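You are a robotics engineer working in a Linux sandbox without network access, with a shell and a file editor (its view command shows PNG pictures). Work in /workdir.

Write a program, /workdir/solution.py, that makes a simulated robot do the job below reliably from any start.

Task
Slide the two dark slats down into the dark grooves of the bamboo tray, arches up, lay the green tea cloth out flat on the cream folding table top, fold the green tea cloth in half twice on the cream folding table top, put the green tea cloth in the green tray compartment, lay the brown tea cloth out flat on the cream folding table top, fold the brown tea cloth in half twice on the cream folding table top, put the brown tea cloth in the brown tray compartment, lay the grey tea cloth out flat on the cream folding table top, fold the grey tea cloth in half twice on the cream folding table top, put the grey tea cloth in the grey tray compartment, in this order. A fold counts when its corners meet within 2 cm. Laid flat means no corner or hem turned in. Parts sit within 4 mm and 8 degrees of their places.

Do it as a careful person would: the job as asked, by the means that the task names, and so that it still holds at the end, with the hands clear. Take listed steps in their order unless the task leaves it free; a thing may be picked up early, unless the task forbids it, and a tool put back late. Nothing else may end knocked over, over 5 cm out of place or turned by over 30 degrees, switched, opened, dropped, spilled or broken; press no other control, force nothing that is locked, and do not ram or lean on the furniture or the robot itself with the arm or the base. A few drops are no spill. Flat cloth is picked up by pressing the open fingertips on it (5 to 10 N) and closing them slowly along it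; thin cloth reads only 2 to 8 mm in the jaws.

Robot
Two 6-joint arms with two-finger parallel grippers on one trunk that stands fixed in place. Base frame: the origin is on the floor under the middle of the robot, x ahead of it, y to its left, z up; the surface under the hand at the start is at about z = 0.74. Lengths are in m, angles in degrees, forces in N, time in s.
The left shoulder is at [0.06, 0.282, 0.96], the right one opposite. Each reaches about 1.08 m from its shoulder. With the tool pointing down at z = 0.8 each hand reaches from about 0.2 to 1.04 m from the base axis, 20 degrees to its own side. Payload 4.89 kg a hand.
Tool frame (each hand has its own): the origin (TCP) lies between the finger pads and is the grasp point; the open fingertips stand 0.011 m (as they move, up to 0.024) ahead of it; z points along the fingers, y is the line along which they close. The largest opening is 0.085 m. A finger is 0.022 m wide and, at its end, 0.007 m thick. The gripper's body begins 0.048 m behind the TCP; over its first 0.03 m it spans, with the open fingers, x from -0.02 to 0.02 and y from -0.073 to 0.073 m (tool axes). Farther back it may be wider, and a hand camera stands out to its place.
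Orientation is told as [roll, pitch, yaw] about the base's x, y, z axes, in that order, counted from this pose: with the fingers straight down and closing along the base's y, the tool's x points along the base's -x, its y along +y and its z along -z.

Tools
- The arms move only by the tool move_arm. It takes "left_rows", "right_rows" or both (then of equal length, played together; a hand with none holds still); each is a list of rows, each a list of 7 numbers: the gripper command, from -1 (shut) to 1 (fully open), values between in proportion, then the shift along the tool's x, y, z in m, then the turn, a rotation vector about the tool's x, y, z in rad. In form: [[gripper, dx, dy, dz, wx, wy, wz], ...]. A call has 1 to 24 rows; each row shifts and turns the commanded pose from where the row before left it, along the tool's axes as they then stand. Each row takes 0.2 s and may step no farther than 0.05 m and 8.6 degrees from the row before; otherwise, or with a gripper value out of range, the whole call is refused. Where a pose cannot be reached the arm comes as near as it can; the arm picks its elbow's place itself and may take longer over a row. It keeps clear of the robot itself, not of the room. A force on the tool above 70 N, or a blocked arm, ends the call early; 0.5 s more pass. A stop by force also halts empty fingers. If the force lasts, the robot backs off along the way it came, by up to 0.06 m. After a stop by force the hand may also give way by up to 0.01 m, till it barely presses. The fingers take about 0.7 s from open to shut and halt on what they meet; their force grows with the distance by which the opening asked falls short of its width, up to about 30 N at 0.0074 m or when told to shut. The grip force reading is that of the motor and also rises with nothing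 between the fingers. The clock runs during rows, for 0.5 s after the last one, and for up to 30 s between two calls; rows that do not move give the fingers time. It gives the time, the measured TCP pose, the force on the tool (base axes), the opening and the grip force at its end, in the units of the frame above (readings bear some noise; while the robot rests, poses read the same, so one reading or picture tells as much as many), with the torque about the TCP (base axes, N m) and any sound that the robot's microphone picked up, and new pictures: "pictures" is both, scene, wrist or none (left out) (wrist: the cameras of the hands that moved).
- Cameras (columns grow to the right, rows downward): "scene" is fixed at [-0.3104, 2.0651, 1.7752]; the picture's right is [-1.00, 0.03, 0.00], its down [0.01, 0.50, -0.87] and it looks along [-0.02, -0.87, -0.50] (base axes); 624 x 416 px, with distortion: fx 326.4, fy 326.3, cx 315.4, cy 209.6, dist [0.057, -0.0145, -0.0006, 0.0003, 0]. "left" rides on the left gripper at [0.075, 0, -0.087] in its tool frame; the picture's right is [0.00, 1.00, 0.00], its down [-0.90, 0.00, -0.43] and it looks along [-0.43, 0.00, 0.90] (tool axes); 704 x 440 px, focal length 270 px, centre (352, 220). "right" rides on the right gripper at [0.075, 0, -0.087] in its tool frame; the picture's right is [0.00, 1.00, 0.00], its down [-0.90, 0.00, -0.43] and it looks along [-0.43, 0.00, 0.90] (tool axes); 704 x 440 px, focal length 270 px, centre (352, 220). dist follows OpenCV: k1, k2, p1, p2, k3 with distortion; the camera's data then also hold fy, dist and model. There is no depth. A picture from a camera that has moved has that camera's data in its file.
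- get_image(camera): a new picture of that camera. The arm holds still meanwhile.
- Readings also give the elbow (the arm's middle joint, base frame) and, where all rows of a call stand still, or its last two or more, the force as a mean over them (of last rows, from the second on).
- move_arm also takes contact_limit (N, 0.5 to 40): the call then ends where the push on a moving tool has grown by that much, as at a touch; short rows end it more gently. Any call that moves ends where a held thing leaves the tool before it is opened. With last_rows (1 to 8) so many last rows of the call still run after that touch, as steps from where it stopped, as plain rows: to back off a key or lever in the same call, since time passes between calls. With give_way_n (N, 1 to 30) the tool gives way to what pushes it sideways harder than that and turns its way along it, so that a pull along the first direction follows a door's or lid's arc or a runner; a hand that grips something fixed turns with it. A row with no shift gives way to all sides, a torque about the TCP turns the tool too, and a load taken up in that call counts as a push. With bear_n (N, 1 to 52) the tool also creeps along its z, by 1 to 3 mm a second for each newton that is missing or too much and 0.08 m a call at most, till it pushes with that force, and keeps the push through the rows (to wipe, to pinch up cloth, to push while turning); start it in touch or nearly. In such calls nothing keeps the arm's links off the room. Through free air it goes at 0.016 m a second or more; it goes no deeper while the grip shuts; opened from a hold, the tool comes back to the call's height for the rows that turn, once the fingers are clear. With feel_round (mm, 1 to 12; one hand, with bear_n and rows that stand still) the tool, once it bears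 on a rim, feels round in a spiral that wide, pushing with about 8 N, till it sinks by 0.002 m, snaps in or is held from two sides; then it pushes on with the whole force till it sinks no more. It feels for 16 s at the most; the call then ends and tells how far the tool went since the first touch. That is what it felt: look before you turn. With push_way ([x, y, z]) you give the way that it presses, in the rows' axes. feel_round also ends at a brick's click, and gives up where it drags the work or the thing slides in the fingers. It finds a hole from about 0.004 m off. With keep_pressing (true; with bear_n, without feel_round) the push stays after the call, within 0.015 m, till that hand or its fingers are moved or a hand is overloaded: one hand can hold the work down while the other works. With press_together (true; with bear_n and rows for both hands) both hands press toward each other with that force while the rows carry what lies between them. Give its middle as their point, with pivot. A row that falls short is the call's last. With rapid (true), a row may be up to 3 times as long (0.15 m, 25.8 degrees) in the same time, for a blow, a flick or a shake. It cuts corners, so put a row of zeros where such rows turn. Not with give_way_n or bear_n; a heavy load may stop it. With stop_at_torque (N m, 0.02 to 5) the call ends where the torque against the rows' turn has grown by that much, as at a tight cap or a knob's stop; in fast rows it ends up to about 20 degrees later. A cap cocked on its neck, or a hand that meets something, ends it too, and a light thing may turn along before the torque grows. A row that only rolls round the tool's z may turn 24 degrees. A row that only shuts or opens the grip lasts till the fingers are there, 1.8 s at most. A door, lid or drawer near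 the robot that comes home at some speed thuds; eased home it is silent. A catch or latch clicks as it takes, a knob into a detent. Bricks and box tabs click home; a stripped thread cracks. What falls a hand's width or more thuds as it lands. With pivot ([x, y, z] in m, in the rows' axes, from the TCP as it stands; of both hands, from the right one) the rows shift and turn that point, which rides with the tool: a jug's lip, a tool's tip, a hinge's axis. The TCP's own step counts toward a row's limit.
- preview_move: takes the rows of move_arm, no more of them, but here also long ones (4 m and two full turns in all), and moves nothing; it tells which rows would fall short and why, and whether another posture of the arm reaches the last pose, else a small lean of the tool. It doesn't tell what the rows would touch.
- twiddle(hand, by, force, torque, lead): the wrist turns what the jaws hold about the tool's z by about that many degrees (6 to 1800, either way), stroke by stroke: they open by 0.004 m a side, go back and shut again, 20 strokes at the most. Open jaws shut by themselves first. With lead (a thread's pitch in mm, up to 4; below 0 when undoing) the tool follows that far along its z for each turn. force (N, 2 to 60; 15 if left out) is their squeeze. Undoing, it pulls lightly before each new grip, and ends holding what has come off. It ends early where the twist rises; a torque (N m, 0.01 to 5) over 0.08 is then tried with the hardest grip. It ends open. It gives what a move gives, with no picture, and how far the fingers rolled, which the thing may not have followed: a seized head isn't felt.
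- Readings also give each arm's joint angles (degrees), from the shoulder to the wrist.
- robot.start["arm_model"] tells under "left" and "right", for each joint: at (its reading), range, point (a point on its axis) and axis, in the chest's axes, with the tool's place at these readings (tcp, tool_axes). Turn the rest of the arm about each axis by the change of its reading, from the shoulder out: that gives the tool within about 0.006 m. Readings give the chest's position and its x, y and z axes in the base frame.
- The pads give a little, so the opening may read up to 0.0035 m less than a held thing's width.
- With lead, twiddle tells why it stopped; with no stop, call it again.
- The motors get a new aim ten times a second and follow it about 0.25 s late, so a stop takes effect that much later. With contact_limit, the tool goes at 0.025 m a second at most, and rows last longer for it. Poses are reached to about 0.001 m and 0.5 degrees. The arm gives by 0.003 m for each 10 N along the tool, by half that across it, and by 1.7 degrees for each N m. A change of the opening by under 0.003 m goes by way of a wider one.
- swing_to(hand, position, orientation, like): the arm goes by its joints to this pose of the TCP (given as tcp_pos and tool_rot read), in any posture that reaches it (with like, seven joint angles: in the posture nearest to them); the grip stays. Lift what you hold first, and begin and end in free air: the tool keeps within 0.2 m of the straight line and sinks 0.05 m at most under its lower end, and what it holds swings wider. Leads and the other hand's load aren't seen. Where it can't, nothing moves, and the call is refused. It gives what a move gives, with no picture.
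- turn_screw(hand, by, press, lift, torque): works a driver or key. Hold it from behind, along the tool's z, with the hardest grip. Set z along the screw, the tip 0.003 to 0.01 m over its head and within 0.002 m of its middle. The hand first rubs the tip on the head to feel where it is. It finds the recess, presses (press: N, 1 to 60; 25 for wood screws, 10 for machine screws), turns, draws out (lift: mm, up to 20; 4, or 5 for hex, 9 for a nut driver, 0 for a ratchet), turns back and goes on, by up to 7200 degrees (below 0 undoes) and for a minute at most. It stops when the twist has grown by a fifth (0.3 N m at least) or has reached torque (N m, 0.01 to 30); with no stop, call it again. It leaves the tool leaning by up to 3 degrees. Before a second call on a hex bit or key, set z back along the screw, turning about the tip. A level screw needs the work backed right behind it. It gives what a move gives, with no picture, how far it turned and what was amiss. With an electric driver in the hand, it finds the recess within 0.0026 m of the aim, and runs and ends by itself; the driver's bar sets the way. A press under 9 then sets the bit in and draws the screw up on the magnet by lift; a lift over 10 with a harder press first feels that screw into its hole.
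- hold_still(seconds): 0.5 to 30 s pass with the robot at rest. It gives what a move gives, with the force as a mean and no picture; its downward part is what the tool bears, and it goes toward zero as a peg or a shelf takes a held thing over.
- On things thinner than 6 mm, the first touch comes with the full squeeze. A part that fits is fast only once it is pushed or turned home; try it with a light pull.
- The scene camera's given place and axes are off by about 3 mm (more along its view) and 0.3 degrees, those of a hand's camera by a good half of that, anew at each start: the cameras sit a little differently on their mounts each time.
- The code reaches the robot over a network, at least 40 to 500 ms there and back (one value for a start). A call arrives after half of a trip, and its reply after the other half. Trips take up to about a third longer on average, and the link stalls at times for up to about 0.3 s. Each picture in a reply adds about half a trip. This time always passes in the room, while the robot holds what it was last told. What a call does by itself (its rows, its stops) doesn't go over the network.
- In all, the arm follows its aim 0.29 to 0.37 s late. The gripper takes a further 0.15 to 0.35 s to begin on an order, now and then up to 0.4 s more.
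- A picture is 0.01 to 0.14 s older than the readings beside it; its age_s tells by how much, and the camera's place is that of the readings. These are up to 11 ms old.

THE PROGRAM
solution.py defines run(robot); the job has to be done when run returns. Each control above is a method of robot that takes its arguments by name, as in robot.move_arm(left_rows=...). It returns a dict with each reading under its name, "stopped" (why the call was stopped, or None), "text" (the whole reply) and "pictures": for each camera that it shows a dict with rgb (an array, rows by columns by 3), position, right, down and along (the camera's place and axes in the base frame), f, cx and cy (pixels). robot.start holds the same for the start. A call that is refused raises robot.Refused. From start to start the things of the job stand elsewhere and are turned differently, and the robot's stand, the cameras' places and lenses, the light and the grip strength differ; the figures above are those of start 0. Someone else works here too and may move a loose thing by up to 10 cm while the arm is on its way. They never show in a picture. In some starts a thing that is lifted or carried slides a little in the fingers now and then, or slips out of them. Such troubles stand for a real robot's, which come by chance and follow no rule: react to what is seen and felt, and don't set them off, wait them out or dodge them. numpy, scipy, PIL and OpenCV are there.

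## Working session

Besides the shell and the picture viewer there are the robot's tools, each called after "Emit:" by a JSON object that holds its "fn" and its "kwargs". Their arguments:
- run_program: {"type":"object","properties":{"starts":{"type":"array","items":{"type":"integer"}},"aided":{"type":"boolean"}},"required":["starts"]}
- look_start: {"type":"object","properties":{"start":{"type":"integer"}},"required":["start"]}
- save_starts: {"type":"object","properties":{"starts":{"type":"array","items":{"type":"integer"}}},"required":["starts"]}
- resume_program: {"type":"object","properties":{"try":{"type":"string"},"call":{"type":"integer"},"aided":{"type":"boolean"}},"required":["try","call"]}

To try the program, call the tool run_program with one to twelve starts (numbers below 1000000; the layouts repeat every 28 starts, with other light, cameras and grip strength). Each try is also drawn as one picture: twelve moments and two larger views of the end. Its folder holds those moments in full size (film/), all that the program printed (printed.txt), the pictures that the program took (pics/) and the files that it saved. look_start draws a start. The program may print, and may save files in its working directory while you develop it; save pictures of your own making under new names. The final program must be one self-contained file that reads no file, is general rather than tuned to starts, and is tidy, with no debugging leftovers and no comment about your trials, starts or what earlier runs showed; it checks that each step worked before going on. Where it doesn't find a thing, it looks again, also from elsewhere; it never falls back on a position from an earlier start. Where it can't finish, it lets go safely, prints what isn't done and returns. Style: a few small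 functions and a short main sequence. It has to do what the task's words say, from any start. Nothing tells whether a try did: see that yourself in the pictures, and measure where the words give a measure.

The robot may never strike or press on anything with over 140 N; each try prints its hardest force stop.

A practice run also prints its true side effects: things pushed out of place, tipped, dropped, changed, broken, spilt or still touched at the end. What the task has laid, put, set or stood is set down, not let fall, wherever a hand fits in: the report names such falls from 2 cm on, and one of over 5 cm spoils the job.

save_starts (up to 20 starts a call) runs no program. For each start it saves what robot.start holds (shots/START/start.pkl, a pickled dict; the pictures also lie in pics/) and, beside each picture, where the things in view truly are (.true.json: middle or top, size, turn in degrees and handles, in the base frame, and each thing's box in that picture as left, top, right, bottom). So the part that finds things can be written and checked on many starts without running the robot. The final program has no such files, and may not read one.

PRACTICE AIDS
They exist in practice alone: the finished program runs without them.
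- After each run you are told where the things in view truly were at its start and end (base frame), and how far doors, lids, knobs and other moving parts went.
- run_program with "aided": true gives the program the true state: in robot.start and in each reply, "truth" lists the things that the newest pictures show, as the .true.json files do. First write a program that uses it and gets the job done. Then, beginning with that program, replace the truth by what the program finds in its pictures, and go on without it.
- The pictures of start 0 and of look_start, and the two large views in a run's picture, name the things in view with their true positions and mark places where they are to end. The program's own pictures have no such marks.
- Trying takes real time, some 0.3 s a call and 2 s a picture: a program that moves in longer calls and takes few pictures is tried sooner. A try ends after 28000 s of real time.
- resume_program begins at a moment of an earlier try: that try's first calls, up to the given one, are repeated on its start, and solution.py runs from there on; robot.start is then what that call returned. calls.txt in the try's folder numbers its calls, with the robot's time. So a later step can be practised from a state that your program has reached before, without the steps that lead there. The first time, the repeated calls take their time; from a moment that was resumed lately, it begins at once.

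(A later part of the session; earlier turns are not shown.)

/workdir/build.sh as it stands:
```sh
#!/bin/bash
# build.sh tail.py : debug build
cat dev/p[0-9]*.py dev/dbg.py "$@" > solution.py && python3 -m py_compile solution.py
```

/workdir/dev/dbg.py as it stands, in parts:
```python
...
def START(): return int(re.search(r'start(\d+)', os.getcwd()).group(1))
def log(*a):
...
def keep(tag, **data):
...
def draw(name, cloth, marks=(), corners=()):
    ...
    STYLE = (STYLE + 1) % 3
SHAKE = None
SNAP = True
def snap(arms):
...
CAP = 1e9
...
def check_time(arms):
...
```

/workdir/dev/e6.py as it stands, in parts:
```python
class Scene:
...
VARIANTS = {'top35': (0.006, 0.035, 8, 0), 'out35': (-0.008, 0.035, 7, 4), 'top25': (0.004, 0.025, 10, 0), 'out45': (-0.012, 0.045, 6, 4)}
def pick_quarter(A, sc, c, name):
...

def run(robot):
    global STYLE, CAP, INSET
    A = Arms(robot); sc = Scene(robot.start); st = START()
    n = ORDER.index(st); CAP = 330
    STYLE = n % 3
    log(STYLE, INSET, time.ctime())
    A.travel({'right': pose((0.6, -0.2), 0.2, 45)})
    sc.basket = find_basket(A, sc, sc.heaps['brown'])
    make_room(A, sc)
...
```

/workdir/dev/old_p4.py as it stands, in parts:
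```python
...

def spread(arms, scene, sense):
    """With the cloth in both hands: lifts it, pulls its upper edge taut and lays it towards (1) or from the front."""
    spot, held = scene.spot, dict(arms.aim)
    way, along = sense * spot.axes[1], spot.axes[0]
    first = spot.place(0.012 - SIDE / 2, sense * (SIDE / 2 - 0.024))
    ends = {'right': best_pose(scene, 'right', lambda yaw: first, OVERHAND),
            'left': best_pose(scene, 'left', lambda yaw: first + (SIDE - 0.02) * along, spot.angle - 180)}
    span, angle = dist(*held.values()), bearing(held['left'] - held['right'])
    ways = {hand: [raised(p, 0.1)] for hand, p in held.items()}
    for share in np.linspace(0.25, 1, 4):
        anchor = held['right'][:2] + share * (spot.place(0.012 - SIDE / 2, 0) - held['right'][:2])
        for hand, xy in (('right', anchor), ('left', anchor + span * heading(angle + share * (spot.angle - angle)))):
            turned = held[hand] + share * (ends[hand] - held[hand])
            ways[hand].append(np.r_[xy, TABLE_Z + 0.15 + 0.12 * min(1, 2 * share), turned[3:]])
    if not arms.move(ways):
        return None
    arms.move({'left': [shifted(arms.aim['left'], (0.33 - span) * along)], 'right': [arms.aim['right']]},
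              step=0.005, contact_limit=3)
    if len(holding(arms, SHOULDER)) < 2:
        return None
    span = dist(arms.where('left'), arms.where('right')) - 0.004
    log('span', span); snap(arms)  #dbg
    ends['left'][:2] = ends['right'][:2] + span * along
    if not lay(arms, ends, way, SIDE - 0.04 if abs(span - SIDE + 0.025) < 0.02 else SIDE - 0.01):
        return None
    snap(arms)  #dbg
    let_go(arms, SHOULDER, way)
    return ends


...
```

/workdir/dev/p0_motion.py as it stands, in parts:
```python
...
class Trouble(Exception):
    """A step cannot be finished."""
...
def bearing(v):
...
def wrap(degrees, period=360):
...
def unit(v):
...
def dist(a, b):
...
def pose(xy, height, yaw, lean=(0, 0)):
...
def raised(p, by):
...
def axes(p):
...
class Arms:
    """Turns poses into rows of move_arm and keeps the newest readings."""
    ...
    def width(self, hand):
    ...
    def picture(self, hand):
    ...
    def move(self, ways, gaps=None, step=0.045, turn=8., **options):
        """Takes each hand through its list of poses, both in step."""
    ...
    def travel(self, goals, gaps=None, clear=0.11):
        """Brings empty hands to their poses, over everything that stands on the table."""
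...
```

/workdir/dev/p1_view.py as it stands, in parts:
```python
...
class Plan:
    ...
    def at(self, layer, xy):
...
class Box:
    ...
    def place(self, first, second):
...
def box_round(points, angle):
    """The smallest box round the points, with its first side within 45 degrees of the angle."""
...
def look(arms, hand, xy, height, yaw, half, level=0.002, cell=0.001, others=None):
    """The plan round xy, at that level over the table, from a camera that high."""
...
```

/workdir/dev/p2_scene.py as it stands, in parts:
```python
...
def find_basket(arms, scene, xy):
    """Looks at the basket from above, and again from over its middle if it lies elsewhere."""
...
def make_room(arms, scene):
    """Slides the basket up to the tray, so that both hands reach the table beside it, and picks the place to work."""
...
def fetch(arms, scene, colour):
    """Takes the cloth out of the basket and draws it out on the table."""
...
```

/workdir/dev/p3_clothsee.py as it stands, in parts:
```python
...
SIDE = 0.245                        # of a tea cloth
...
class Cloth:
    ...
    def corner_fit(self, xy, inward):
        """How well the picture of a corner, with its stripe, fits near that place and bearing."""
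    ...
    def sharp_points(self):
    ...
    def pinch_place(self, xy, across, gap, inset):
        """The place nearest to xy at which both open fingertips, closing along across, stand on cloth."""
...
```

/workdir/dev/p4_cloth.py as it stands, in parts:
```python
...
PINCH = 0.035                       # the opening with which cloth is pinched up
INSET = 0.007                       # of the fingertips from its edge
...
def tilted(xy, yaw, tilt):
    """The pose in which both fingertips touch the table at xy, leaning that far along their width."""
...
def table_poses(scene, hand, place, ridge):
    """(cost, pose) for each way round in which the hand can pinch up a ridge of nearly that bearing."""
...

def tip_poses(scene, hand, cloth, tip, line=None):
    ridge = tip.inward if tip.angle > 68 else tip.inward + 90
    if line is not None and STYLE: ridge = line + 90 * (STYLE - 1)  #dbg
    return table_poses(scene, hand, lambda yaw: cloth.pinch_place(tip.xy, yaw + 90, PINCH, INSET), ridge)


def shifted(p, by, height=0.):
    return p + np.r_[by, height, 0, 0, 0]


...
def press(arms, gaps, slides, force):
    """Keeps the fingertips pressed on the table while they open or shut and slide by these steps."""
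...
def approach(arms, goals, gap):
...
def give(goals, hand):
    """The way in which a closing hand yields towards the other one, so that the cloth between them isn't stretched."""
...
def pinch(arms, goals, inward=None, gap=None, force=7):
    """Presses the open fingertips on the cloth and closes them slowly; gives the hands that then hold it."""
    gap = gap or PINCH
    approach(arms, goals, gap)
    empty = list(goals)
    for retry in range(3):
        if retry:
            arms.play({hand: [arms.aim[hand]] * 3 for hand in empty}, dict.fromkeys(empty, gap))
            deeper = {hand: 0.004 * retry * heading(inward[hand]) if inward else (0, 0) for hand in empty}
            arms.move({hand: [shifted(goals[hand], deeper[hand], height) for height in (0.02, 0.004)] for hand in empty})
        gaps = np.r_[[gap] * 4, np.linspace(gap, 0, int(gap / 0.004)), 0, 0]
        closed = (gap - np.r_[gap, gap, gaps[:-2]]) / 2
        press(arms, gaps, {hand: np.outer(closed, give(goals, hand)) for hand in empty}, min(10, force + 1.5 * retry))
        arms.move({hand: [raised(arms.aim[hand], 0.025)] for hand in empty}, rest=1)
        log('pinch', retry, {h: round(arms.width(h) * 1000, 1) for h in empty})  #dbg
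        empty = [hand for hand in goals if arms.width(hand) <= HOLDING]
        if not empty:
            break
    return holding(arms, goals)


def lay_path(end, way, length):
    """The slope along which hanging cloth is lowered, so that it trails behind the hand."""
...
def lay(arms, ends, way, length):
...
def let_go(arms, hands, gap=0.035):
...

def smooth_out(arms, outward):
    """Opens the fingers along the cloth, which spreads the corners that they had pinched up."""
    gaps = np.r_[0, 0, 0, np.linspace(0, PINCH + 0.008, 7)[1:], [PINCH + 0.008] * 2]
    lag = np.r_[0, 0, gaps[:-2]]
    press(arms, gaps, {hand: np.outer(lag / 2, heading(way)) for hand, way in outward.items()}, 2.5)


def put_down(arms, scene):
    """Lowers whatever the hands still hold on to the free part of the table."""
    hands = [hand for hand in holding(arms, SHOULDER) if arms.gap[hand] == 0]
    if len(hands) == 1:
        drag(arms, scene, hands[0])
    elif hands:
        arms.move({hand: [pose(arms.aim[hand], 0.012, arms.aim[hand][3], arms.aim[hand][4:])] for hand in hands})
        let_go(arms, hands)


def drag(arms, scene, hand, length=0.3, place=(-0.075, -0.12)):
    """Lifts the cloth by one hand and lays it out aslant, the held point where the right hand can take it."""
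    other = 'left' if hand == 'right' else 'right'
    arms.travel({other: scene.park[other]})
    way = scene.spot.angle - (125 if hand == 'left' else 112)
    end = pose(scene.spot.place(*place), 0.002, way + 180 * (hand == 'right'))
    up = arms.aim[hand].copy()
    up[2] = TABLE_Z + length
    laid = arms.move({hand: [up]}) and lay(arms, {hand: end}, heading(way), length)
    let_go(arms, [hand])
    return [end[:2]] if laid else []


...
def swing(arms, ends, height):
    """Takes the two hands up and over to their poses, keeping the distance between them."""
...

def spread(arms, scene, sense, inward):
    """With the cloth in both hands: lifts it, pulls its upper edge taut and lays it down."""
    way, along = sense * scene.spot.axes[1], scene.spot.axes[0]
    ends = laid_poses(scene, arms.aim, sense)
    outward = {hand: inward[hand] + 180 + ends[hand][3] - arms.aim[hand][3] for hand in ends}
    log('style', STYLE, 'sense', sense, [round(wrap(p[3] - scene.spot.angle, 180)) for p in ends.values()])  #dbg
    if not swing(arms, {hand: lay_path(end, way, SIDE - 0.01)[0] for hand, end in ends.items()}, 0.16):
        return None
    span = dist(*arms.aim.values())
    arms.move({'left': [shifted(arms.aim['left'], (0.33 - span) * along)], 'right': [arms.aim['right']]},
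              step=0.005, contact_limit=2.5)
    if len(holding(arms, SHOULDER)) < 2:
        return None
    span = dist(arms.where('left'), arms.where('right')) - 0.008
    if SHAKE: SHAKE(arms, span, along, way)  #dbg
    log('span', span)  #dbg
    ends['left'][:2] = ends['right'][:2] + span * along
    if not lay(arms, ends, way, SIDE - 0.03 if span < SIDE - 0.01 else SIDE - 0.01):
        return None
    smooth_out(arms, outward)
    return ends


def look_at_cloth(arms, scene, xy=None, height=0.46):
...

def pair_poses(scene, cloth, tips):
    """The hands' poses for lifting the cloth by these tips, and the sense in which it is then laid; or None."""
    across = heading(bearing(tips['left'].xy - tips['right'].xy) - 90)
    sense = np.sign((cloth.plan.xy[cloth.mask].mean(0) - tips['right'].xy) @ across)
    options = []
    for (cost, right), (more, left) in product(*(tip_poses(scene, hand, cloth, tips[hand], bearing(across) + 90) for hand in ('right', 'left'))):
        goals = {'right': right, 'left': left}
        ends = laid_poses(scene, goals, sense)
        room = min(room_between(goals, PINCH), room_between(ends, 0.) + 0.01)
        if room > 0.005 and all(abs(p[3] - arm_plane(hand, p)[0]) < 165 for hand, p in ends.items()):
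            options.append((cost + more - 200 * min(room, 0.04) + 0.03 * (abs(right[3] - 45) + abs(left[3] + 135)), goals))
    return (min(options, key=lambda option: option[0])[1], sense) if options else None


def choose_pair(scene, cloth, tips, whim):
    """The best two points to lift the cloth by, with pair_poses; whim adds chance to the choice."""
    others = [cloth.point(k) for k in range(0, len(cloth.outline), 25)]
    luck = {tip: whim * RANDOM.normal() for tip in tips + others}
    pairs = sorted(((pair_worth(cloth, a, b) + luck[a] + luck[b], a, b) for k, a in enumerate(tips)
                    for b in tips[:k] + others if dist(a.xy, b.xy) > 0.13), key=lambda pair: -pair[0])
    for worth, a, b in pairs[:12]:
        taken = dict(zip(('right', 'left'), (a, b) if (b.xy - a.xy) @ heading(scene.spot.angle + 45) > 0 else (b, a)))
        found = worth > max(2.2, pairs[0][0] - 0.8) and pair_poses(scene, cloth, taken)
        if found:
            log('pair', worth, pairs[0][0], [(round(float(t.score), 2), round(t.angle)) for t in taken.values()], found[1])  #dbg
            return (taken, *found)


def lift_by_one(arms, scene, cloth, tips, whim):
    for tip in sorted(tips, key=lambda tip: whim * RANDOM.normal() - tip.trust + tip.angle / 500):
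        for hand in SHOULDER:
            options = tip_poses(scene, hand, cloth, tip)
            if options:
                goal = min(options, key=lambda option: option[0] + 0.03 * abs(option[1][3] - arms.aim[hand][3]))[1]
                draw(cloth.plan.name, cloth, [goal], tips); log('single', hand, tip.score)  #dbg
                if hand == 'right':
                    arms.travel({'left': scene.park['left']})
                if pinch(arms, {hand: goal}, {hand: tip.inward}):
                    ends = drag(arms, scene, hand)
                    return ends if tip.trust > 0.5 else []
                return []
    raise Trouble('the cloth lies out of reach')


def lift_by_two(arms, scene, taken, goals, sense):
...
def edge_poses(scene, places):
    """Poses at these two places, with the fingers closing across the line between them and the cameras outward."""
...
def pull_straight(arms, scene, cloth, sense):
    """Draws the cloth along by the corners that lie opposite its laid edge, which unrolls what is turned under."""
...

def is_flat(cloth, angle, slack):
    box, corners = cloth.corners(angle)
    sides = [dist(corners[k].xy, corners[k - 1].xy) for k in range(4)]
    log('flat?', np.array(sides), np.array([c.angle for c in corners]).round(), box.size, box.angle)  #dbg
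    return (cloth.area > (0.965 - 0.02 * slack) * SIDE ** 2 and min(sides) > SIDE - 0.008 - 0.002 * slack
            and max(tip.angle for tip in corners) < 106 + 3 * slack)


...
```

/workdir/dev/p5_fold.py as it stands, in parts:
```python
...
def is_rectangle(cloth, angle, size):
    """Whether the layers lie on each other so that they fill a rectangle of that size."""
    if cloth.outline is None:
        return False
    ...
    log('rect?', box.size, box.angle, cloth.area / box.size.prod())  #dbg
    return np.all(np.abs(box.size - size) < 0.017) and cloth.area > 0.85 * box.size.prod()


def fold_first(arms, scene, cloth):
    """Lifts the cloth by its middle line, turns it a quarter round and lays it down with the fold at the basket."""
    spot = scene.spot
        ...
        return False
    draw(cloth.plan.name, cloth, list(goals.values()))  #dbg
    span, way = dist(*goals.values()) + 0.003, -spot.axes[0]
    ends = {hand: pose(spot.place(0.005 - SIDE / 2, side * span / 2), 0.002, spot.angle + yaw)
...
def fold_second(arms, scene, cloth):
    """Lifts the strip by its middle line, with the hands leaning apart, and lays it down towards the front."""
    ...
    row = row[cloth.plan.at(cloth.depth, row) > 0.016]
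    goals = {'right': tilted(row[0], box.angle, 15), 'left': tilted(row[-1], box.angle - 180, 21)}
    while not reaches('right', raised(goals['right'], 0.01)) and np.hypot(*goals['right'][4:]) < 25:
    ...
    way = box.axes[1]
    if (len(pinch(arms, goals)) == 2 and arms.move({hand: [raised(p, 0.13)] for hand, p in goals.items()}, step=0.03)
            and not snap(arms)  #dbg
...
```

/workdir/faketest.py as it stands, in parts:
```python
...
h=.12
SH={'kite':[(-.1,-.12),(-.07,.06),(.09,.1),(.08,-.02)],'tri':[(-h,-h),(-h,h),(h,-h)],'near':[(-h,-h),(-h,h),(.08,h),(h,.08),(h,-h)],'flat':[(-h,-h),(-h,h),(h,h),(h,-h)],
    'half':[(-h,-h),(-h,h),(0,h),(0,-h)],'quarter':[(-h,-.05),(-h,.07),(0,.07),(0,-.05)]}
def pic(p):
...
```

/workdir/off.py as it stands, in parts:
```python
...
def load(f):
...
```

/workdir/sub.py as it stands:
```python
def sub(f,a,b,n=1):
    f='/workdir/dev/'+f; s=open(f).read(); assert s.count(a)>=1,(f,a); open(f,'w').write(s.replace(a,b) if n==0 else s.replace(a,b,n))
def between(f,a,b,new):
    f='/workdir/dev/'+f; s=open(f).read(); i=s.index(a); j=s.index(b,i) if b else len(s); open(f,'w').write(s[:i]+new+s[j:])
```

View /workdir/v/a.jpg

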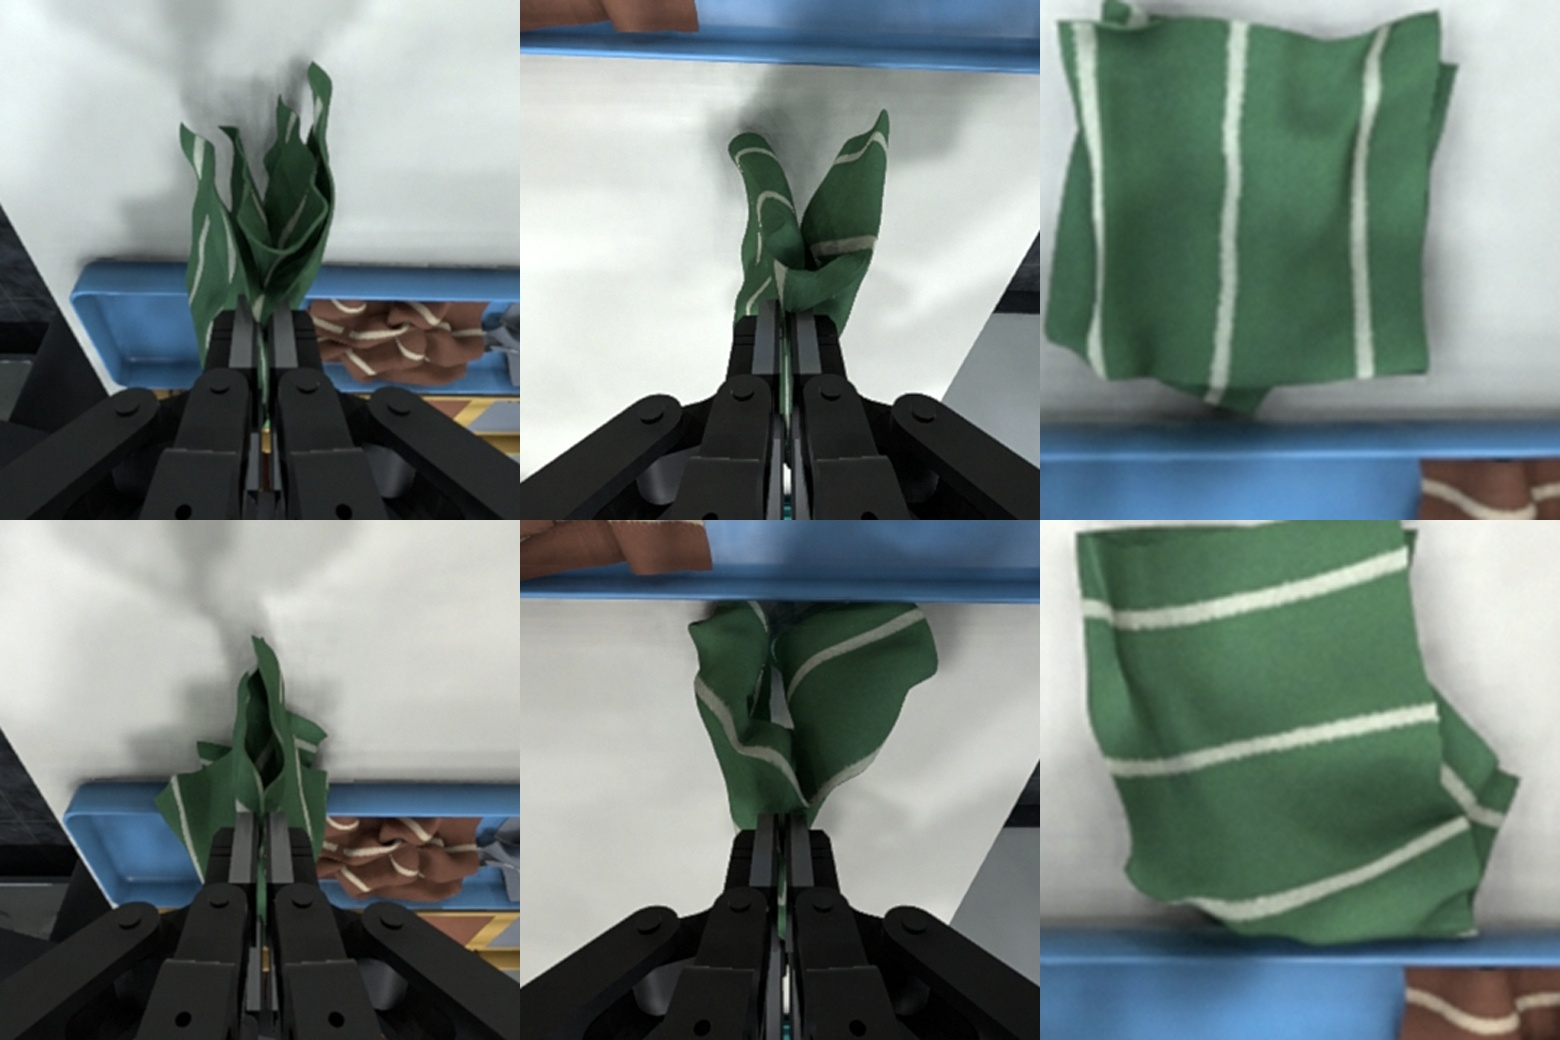

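```bash
cd /workdir; python3 - <<'E'
from sub import *
between('p4_cloth.py','def tip_poses','def shifted','''def tip_poses(scene, hand, cloth, tip, ridge):
    return table_poses(scene, hand, lambda yaw: cloth.pinch_place(tip.xy, yaw + 90, PINCH, INSET), ridge)


''')
sub('p4_cloth.py',"tips[hand], bearing(across) + 90) for","tips[hand], bearing(across)) for")
sub('p4_cloth.py',"options = tip_poses(scene, hand, cloth, tip)","options = tip_poses(scene, hand, cloth, tip, tip.inward + 90 * (tip.angle < 68))")
sub('p4_cloth.py',"closed = (gap - np.r_[gap, gap, gaps[:-2]]) / 2","closed = 0.3 * (gap - np.r_[gap, gap, gaps[:-2]])")
between('p4_cloth.py','def smooth_out','def put_down','''def smooth_out(arms, hands):
    """Opens the fingers along the cloth, which spreads what they had pinched up."""
    gaps = np.r_[0, 0, 0, np.linspace(0, PINCH + 0.008, 7)[1:], [PINCH + 0.008] * 2]
    held = {hand: arms.aim[hand] for hand in hands}
    press(arms, gaps, {hand: np.outer(np.r_[0, 0, gaps[:-2]] / -2, give(held, hand)) for hand in hands}, 2.5)


''')
sub('p4_cloth.py',"def spread(arms, scene, sense, inward):","def spread(arms, scene, sense):")
between('p4_cloth.py',"    outward = {hand: inward[hand] + 180","    if not swing(arms","    log('sense', sense, [round(wrap(p[3] - scene.spot.angle, 180)) for p in ends.values()])  #dbg\n")
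sub('p4_cloth.py',"    if SHAKE: SHAKE(arms, span, along, way)  #dbg\n","    if SHAKE: snap(arms)  #dbg\n")
sub('p4_cloth.py',"smooth_out(arms, outward)\n","smooth_out(arms, ends)\n")
sub('p4_cloth.py',"spread(arms, scene, sense, inward)\n","spread(arms, scene, sense)\n")
sub('p4_cloth.py',"def pair_poses(scene, cloth, tips):","def pair_poses(scene, cloth, tips, flip):")
sub('p4_cloth.py',"tips['right'].xy) @ across)\n","tips['right'].xy) @ across) * (-1 if flip else 1)\n")
sub('p4_cloth.py',"def choose_pair(scene, cloth, tips, whim):","def choose_pair(scene, cloth, tips, whim, flip):")
sub('p4_cloth.py',"pair_poses(scene, cloth, taken)","pair_poses(scene, cloth, taken, flip)")
sub('p4_cloth.py',"    for worth, a, b in pairs[:12]:","    for worth, a, b in pairs[:25]:")
sub('p4_cloth.py',"worth > max(2.2, pairs[0][0] - 0.8)","worth > max(2.2, pairs[0][0] - 1.5)")
sub('p4_cloth.py',"    other = 'left' if hand == 'right' else 'right'\n    arms.travel({other: scene.park[other]})","    other = 'left' if hand == 'right' else 'right'\n    arms.travel({other: scene.park[other]}, {other: PINCH})")
between('p4_cloth.py','def is_flat',None,'''def bad_corners(cloth, angle, slack=0.):
    """The numbers of the corners that are turned in or crumpled, the worst first."""
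    box, corners = cloth.corners(angle)
    middle = cloth.plan.xy[cloth.mask].mean(0)
    bad = [k for k, tip in enumerate(corners) if tip.angle > 106 + 6 * slack or dist(tip.xy, middle) < 0.625 * SIDE
           or cloth.corner_fit(tip.xy, tip.inward)[0] < 0.85 - 0.2 * slack]
    return sorted(bad, key=lambda k: dist(corners[k].xy, middle))


def wipe_corner(arms, scene, cloth, k, unroll=False):
    """Pins the cloth down and strokes that corner outward."""
    box, corners = cloth.corners(scene.spot.angle)
    goal = corners[k - 1].xy + corners[k - 3].xy - corners[k - 2].xy
    inward = unit(corners[k - 2].xy - goal)
    steps = np.arange(-0.02, 0.1, 0.001)
    cut = steps[np.argmax(cloth.plan.at(cloth.depth, goal + np.outer(steps, inward)) > 0.001)]
    start = cut + max(0.025, 0.6 * cut + 0.008)
    if unroll: start = cut + 0.012  #dbg
    wiper, pin = ('right', 'left') if k in (0, 3) else ('left', 'right')
    goals = edge_poses(scene, {wiper: goal + start * inward, pin: corners[k - 2].xy - 0.04 * inward})
    if goals:
        draw(cloth.plan.name, cloth, list(goals.values())); log('unroll' if unroll else 'wipe', k, cut)  #dbg
        approach(arms, goals, 0.)
        shares = np.r_[0, 0, 0, np.linspace(0, 1, 8)]
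        if unroll: return press(arms, 0., dict.fromkeys(goals, np.outer(shares, 0.06 * np.sign(inward @ box.axes[1]) * box.axes[1])), 4)  #dbg
        press(arms, 0., {wiper: np.outer(shares, -(start + 0.005) * inward), pin: np.outer(shares, (0, 0))}, 3)


def is_flat(cloth, angle, slack):
    box, corners = cloth.corners(angle)
    sides = [dist(corners[k].xy, corners[k - 1].xy) for k in range(4)]
    log('flat?', np.array(sides), np.array([c.angle for c in corners]).round(), box.size, box.angle)  #dbg
    return (cloth.area > (0.945 - 0.015 * slack) * SIDE ** 2 and min(sides) > SIDE - 0.018 - 0.002 * slack
            and not bad_corners(cloth, angle, slack))


def flatten(arms, scene):
    """Lifts and lays the cloth by ever better points till it lies flat; gives what is then seen of it."""
    known, best, stale, close_calls, unflipped, touches = [], 0, 0, 0, 2, []
    for _ in range(40):
        cloth = look_at_cloth(arms, scene)
        if cloth.outline is None:
            return None
        share = cloth.area / SIDE ** 2
        if is_flat(cloth, scene.spot.angle, min(1, close_calls / 6)):
            return cloth
        if arms.reply['time_s'] > EASY and share > 0.85: return cloth  #dbg
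        check_time(arms)  #dbg
        stale, best = 0 if share > best + 0.03 else stale + 1, max(best, share)
        close_calls += share > 0.9
        bad = bad_corners(cloth, scene.spot.angle) if share > 0.82 else []
        while touches and touches[0] != 'pull' and not bad:
            touches.pop(0)
        if touches and share > 0.82:
            known, touch = [], touches.pop(0)
            if touch == 'pull':
                pull_straight(arms, scene, cloth, sense)
            else:
                wipe_corner(arms, scene, cloth, bad[0], touch == 'unroll')
            continue
        tips = cloth.sharp_points()
        for tip in tips:
            if any(dist(tip.xy, xy) < 0.045 for xy in known):
                tip.trust = max(tip.score, 0.6)
        whim = 0.12 * max(0, stale - 1) * (share < 0.8)
        flip = unflipped >= 2 and 0.72 < share < 0.94 and stale > 0
        global SHAKE; SHAKE = share > 0.72  #dbg
        choice = whim < 0.5 and choose_pair(scene, cloth, tips, whim, flip)
        if choice:
            draw(cloth.plan.name, cloth, list(choice[1].values()), tips); log('FLIP' * flip)  #dbg
            known, sense = lift_by_two(arms, scene, *choice), choice[2]
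            touches, unflipped = ['wipe', 'wipe', 'pull'] if flip else ['pull', 'wipe', 'unroll'], 0 if flip else unflipped + 1
        else:
            known, touches, best, stale = lift_by_one(arms, scene, cloth, tips, whim), [], 0, 0
    raise Trouble('the cloth does not come to lie flat')
''')
sub('dbg.py',"SHAKE = None","EASY = 1e9\nSHAKE = None")
sub('p5_fold.py',"np.all(np.abs(box.size - size) < 0.017) and cloth.area > 0.85 * box.size.prod()","np.all(np.abs(box.size - size) < 0.022) and cloth.area > 0.8 * box.size.prod()")
between('p5_fold.py',"    goals = {'right': tilted(row[0]","    draw(cloth.plan.name, cloth, list(goals.values()))  #dbg\n    way = box","    goals = {'right': tilted(row[0], box.angle, LEANS[0]), 'left': tilted(row[-1], box.angle - 180, LEANS[1])}\n")
sub('p5_fold.py',"if (len(pinch(arms, goals)) == 2 and arms.move({hand: [raised(p, 0.13)]","if (len(pinch(arms, goals, force=10)) == 2 and arms.move({hand: [raised(p, 0.13)]")
s=open('dev/e6.py').read()
i=s.index('def run(robot)')
s=s[:i]+'''
LEANS = (27, 0)
TRIALS = [(0, .035, 7, .016), (0, .035, 11, .016), (20, .035, 7, .016), (0, .05, 10, .016), (0, .035, 10, .005), (0, .035, 4, .016), (0, .035, 18, .016), (20, .035, 13, .016)]
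def strips(A, sc, c, n):
    for k in range(6):
        tilt, gap, force, inset = V = TRIALS[(n * 6 + k) % 8]
        if k == 3: c = look_at_cloth(A, sc, sc.spot.place(-0.05, 0), 0.38)
        box = box_round(c.outline, 45)
        row = box.place(np.arange(-0.1, 0.1, 0.001), (0.06, -0.06, 0)[k % 3]); row = row[c.plan.at(c.depth, row) > inset]
        if not len(row): continue
        g = tilted(row[-1], box.angle - 180, tilt)
        pinch(A, {'left': g}, None, gap, force)
        A.move({'left': [raised(g, 0.05)]}); log('TRIAL', keep('trial', pic=A.picture('left')), V, A.width('left') * 1000)
        A.move({'left': [raised(g, 0.004)]}, step=0.025)
        gaps = np.r_[0, 0, np.linspace(0, gap + 0.004, 6)[1:], [gap + 0.004] * 2]
        press(A, gaps, {'left': np.zeros((len(gaps), 2))}, force * 0.7)
    return look_at_cloth(A, sc, sc.spot.place(-0.05, 0), 0.38)


def run(robot):
    global CAP, EASY, LEANS
    A = Arms(robot); sc = Scene(robot.start); st = START()
    n = ORDER.index(st); CAP = 400; EASY = 250
    LEANS = ((27, 0), (20, 8))[n % 2]
    log(LEANS, time.ctime())
    A.travel({'right': pose((0.6, -0.2), 0.2, 45)})
    sc.basket = find_basket(A, sc, sc.heaps['brown'])
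    make_room(A, sc)
    try:
        for k in range(3):
            sc.colour = colour = ('green', 'brown', 'grey')[(n // 2 + k) % 3]
            check_time(A); fetch(A, sc, colour); tried = k > 0 or n % 3 == 0
            while True:
                check_time(A)
                c = flatten(A, sc)
                if c is None: return
                log('FLAT', A.reply['time_s'])
                if not fold_first(A, sc, c): continue
                c = look_at_cloth(A, sc, sc.spot.place(-0.05, 0), 0.38)
                if not is_rectangle(c, 45, (0.1225, 0.245)) and A.reply['time_s'] < 200: continue
                log('HALF', A.reply['time_s'])
                if not tried: c = strips(A, sc, c, n); tried = True
                if not fold_second(A, sc, c): continue
                c = look_at_cloth(A, sc, sc.spot.place(-0.05, 0), 0.28)
                if is_rectangle(c, 45, (0.1225, 0.1225)) or c.area < 0.33 * SIDE ** 2: break
            log('QUARTER', A.reply['time_s'])
            for j in range(3):
                g, B = pick_quarter(A, sc, c, list(VARIANTS)[(n + j + k) % 4])
                if j < 2 and A.reply['time_s'] < CAP - 20:
                    lay(A, {'right': shifted(g, [0, 0], 0.002)}, B.axes[1], 0.11); let_go(A, ['right'], 0.022)
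                    c = look_at_cloth(A, sc, sc.spot.place(-0.05, 0), 0.28); is_rectangle(c, 45, (0.12, 0.12))
                    continue
                way = sc.tray.axes[0]; end = pose(sc.goal[colour] + 0.042 * way, 0.011, sc.tray.angle - 90)
                A.move({'right': [raised(A.aim['right'], 0.05), raised(lay_path(end, way, 0.1)[0], 0.05)]})
                lay(A, {'right': end}, way, 0.1); let_go(A, ['right'], 0.022)
                look(A, 'right', sc.goal[colour], 0.26, 45, 0.15, 0.012); log('PLACED', A.reply['time_s'])
                break
    except (Cap, Trouble) as e:
        log('END', repr(e))
    log(time.ctime())
ORDER = [0, 3, 5, 7, 8, 10, 11, 13, 14, 18, 21, 26]
'''
open('dev/e9.py','w').write(s)
s=open('faketest.py').read().replace("h=.12\n","h=.1225\n").replace("(-h,-.05),(-h,.07),(0,.07),(0,-.05)","(-h,-.05),(-h,.0725),(0,.0725),(0,-.05)")
open('faketest.py','w').write(s)
E
./build.sh dev/e9.py; for s in 3 13; do mkdir -p /tmp/start$s; (cd /tmp/start$s; timeout 280 python3 /workdir/faketest.py; grep -v '^  #\|^flat' log.txt | head -60 | tr '\n' '|'; grep ROOM log.txt | cut -c1-150 | head -8) & done; wait
```

```text
(20, 8) Mon Dec 21 22:05:08 2026|basket [ 0.886 -0.052] 38.333 [0.156 0.52 ]|basket [ 0.801 -0.132] 44.124 [0.156 0.521]|heap 0.015 [ 0.684 -0.012]|k004_left area 0.399|single left 0.933|pinch 0 {'left': 2.0}|k005_left area 0.501|pair 4.697 4.697 [(1.0, 88), (0.24, 52)] -1.0|  #10 t18 n8 2.5/0s L 0.690 -0.110 h0.338 y-135 l10 w85.0 ROOM -0.000
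(20, 8) Mon Dec 21 22:05:08 2026|basket [ 0.847 -0.024] 41.348 [0.156 0.522]|basket [ 0.77  -0.099] 45.0 [0.154 0.52 ]|heap 0.014 [0.65  0.018]|k004_left area 0.399|single left 0.933|pinch 0 {'left': 2.0}|k005_left area 0.501|pair 4.697 4.697 [(1.0, 88), (0.24, 52)] -1.0|Traceback (most recent call last):
  File "/workdir/faketest.py", line 33, in <module>
    S.run(R)
    ~~~~~^^^
  File "/workdir/solution.py", line 1019, in run
    c = flatten(A, sc)
  File "/workdir/solution.py", line 846, in flatten
    draw(cloth.plan.name, cloth, list(choice[1].values()), tips); log('FLIP' * flip)  #dbg
                                                                      ~~~~~~~^~~~~~
TypeError: can't multiply sequence by non-int of type 'numpy.bool'
Traceback (most recent call last):
  File "/workdir/faketest.py", line 33, in <module>
    S.run(R)
    ~~~~~^^^
  File "/workdir/solution.py", line 1019, in run
    c = flatten(A, sc)
  File "/workdir/solution.py", line 846, in flatten
    draw(cloth.plan.name, cloth, list(choice[1].values()), tips); log('FLIP' * flip)  #dbg
                                                                      ~~~~~~~^~~~~~
TypeError: can't multiply sequence by non-int of type 'numpy.bool'
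```

```bash
cd /workdir; sed -i "s/log('FLIP' \* flip)/log('FLIP' * int(flip))/" dev/p4_cloth.py; sed -i "s/(.08,h),(h,.08)/(.07,h),(h,.07)/" faketest.py; ./build.sh dev/e9.py; for s in 3 13; do mkdir -p /tmp/start$s; (cd /tmp/start$s; timeout 280 python3 /workdir/faketest.py; grep -v '^  #\|^flat' log.txt | head -70 | tr '\n' '|'; grep ROOM log.txt | cut -c1-150 | head -8) & done; wait; python3 - <<'E'
import sys; sys.path.insert(0,'/workdir')
from off import *
S.log=lambda *a:None
for f in sorted(glob.glob('/workdir/runs/010_start*/k*.scene')):
    f=f[:-6]+'.pkl'; c,sc=load(f)
    if c.area/S.SIDE**2>0.9: print(f[23:-9],S.bad_corners(c,45),int(S.is_flat(c,45,0)),int(S.is_flat(c,45,1)),end=' | ')
E
```

```text
(20, 8) Mon Dec 21 22:05:24 2026|basket [ 0.847 -0.024] 41.348 [0.156 0.522]|basket [ 0.77  -0.099] 45.0 [0.154 0.52 ]|heap 0.014 [0.65  0.018]|k004_left area 0.399|single left 0.933|pinch 0 {'left': 2.0}|k005_left area 0.501|pair 4.697 4.697 [(1.0, 88), (0.24, 52)] -1.0||pinch 0 {'right': 2.0, 'left': 2.0}|sense -1.0 [-90, -90]|span 0.322|k006_left area 0.979|pull|k007_left area 0.979|wipe 1 0.036|k008_left area 0.979|unroll 1 0.036|k009_left area 0.979|pair 5.305 5.305 [(1.0, 88), (1.0, 90)] 1.0||pinch 0 {'right': 2.0, 'left': 2.0}|sense 1.0 [-90, -90]|span 0.322|k010_left area 1.004|FLAT 166.2|pinch 0 {'right': 2.0, 'left': 2.0}|k011_left area 0.499|rect? [0.122 0.245] 45.0 1.0|HALF 187.7|pinch 0 {'left': 2.0}|TRIAL k012_trial (0, 0.035, 18, 0.016) 2.0|pinch 0 {'left': 2.0}|TRIAL k013_trial (20, 0.035, 13, 0.016) 2.0|pinch 0 {'left': 2.0}|TRIAL k014_trial (0, 0.035, 7, 0.016) 2.0|k015_left area 0.499|pinch 0 {'left': 2.0}|TRIAL k016_trial (0, 0.035, 11, 0.016) 2.0|pinch 0 {'left': 2.0}|TRIAL k017_trial (20, 0.035, 7, 0.016) 2.0|pinch 0 {'left': 2.0}|TRIAL k018_trial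 (0, 0.05, 10, 0.016) 2.0|k019_left area 0.499|pinch 0 {'right': 2.0, 'left': 2.0}|k020_left area 0.248|rect? [0.122 0.122] 45.0 1.002|QUARTER 300.2|VARIANT out35|pinch 0 {'right': 2.0}|lifted 2.0|k021_left area 0.248|rect? [0.122 0.122] 45.0 1.002|VARIANT top25|pinch 0 {'right': 2.0}|lifted 2.0|k022_left area 0.248|rect? [0.122 0.122] 45.0 1.002|VARIANT out45|pinch 0 {'right': 2.0}|lifted 2.0|PLACED 369.6|heap 0.014 [ 0.77  -0.102]|k025_left area 0.4|single left 1.0|pinch 0 {'left': 2.0}|k026_left area 0.501|END Cap()|Mon Dec 21 22:05:48 2026|  #41 t81 n12 3.3/0s L 0.695 0.379 h0.256 y-45 l0 w2.0 R 0.584 0.267 h0.256 y-45 l2 w2.0 ROOM -0.005
  #42 t86 n24 5.7/0s L 0.779 0.462 h0.256 y-45 l0 w2.0 R 0.584 0.267 h0.256 y-45 l2 w2.0 ROOM -0.000
  #43 t90 n11 3.1/0s L 0.817 0.500 h0.256 y-45 l0 w2.0 R 0.584 0.267 h0.256 y-45 l2 w2.0 ROOM -0.000
(20, 8) Mon Dec 21 22:05:24 2026|basket [ 0.886 -0.052] 38.333 [0.156 0.52 ]|basket [ 0.801 -0.132] 44.124 [0.156 0.521]|heap 0.015 [ 0.684 -0.012]|k004_left area 0.399|single left 0.933|pinch 0 {'left': 2.0}|k005_left area 0.501|pair 4.697 4.697 [(1.0, 88), (0.24, 52)] -1.0||pinch 0 {'right': 2.0, 'left': 2.0}|sense -1.0 [-89, -89]|span 0.322|k006_left area 0.979|pull|k007_left area 0.979|wipe 1 0.036|k008_left area 0.979|unroll 1 0.036|k009_left area 0.979|pair 5.305 5.305 [(1.0, 88), (1.0, 90)] 1.0||pinch 0 {'right': 2.0, 'left': 2.0}|sense 1.0 [-90, -90]|span 0.322|k010_left area 1.004|FLAT 166.5|pinch 0 {'right': 2.0, 'left': 2.0}|k011_left area 0.499|rect? [0.122 0.245] 45.0 1.0|HALF 188.0|pinch 0 {'left': 2.0}|TRIAL k012_trial (20, 0.035, 7, 0.016) 2.0|pinch 0 {'left': 2.0}|TRIAL k013_trial (0, 0.05, 10, 0.016) 2.0|pinch 0 {'left': 2.0}|TRIAL k014_trial (0, 0.035, 10, 0.005) 2.0|k015_left area 0.499|pinch 0 {'left': 2.0}|TRIAL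 k016_trial (0, 0.035, 4, 0.016) 2.0|pinch 0 {'left': 2.0}|TRIAL k017_trial (0, 0.035, 18, 0.016) 2.0|pinch 0 {'left': 2.0}|TRIAL k018_trial (20, 0.035, 13, 0.016) 2.0|k019_left area 0.499|pinch 0 {'right': 2.0, 'left': 2.0}|k020_left area 0.248|rect? [0.122 0.122] 45.0 1.002|QUARTER 300.3|VARIANT out45|pinch 0 {'right': 2.0}|lifted 2.0|k021_left area 0.248|rect? [0.122 0.122] 45.0 1.002|VARIANT top35|pinch 0 {'right': 2.0}|lifted 2.0|k022_left area 0.248|rect? [0.122 0.122] 45.0 1.002|VARIANT out35|pinch 0 {'right': 2.0}|lifted 2.0|PLACED 370.2|heap 0.014 [ 0.802 -0.134]|k025_left area 0.4|single left 1.0|pinch 0 {'left': 2.0}|k026_left area 0.501|END Cap()|Mon Dec 21 22:05:48 2026|  #10 t18 n8 2.5/0s L 0.690 -0.110 h0.338 y-135 l10 w85.0 ROOM -0.000
  #41 t80 n12 3.3/0s L 0.733 0.346 h0.256 y-44 l0 w2.0 R 0.621 0.234 h0.256 y-44 l1 w2.0 ROOM -0.003
0/k009 [1] 0 1 | 0/k010 [1] 0 1 | 0/k011 [] 0 1 | 0/k012 [] 1 1 | 0/k016 [] 0 1 | 10/k013 [1, 0, 3] 0 0 | 10/k014 [1, 0, 2] 0 0 | 10/k015 [2] 0 0 | 11/k009 [2] 0 0 | 11/k010 [] 0 1 | 11/k014 [2] 0 0 | 11/k015 [3, 1] 0 0 | 13/k008 [1] 0 0 | 13/k009 [] 1 1 | 13/k010 [2] 0 0 | 13/k011 [] 1 1 | 13/k015 [0] 0 0 | 13/k016 [0] 0 0 | 13/k017 [0, 2] 0 0 | 18/k008 [] 1 1 | 18/k016 [] 1 1 | 21/k006 [3] 0 0 | 21/k007 [] 1 1 | 26/k014 [3, 2, 0] 0 0 | 26/k015 [3, 0] 0 0 | 3/k009 [0, 2] 0 0 | 3/k010 [0, 2] 0 0 | 3/k011 [0, 2] 0 0 | 3/k012 [0, 2] 0 0 | 5/k008 [1] 0 0 | 5/k010 [1] 0 0 | 5/k011 [2] 0 0 | 5/k012 [2] 0 0 | 5/k018 [2, 0] 0 0 | 
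```

```bash
cd /workdir; python3 - <<'E'
from sub import *
sub('p4_cloth.py',"""    arms.move({'left': [shifted(arms.aim['left'], (0.33 - span) * along)], 'right': [arms.aim['right']]},
              step=0.005, contact_limit=2.5)""","""    if (arms.force('right') - arms.force('left'))[:2] @ along < 4:
        arms.move({'left': [shifted(arms.aim['left'], (0.33 - span) * along)], 'right': [arms.aim['right']]},
                  step=0.005, contact_limit=2.5)""")
E
./build.sh dev/e9.py
```

```text
(no output)
```

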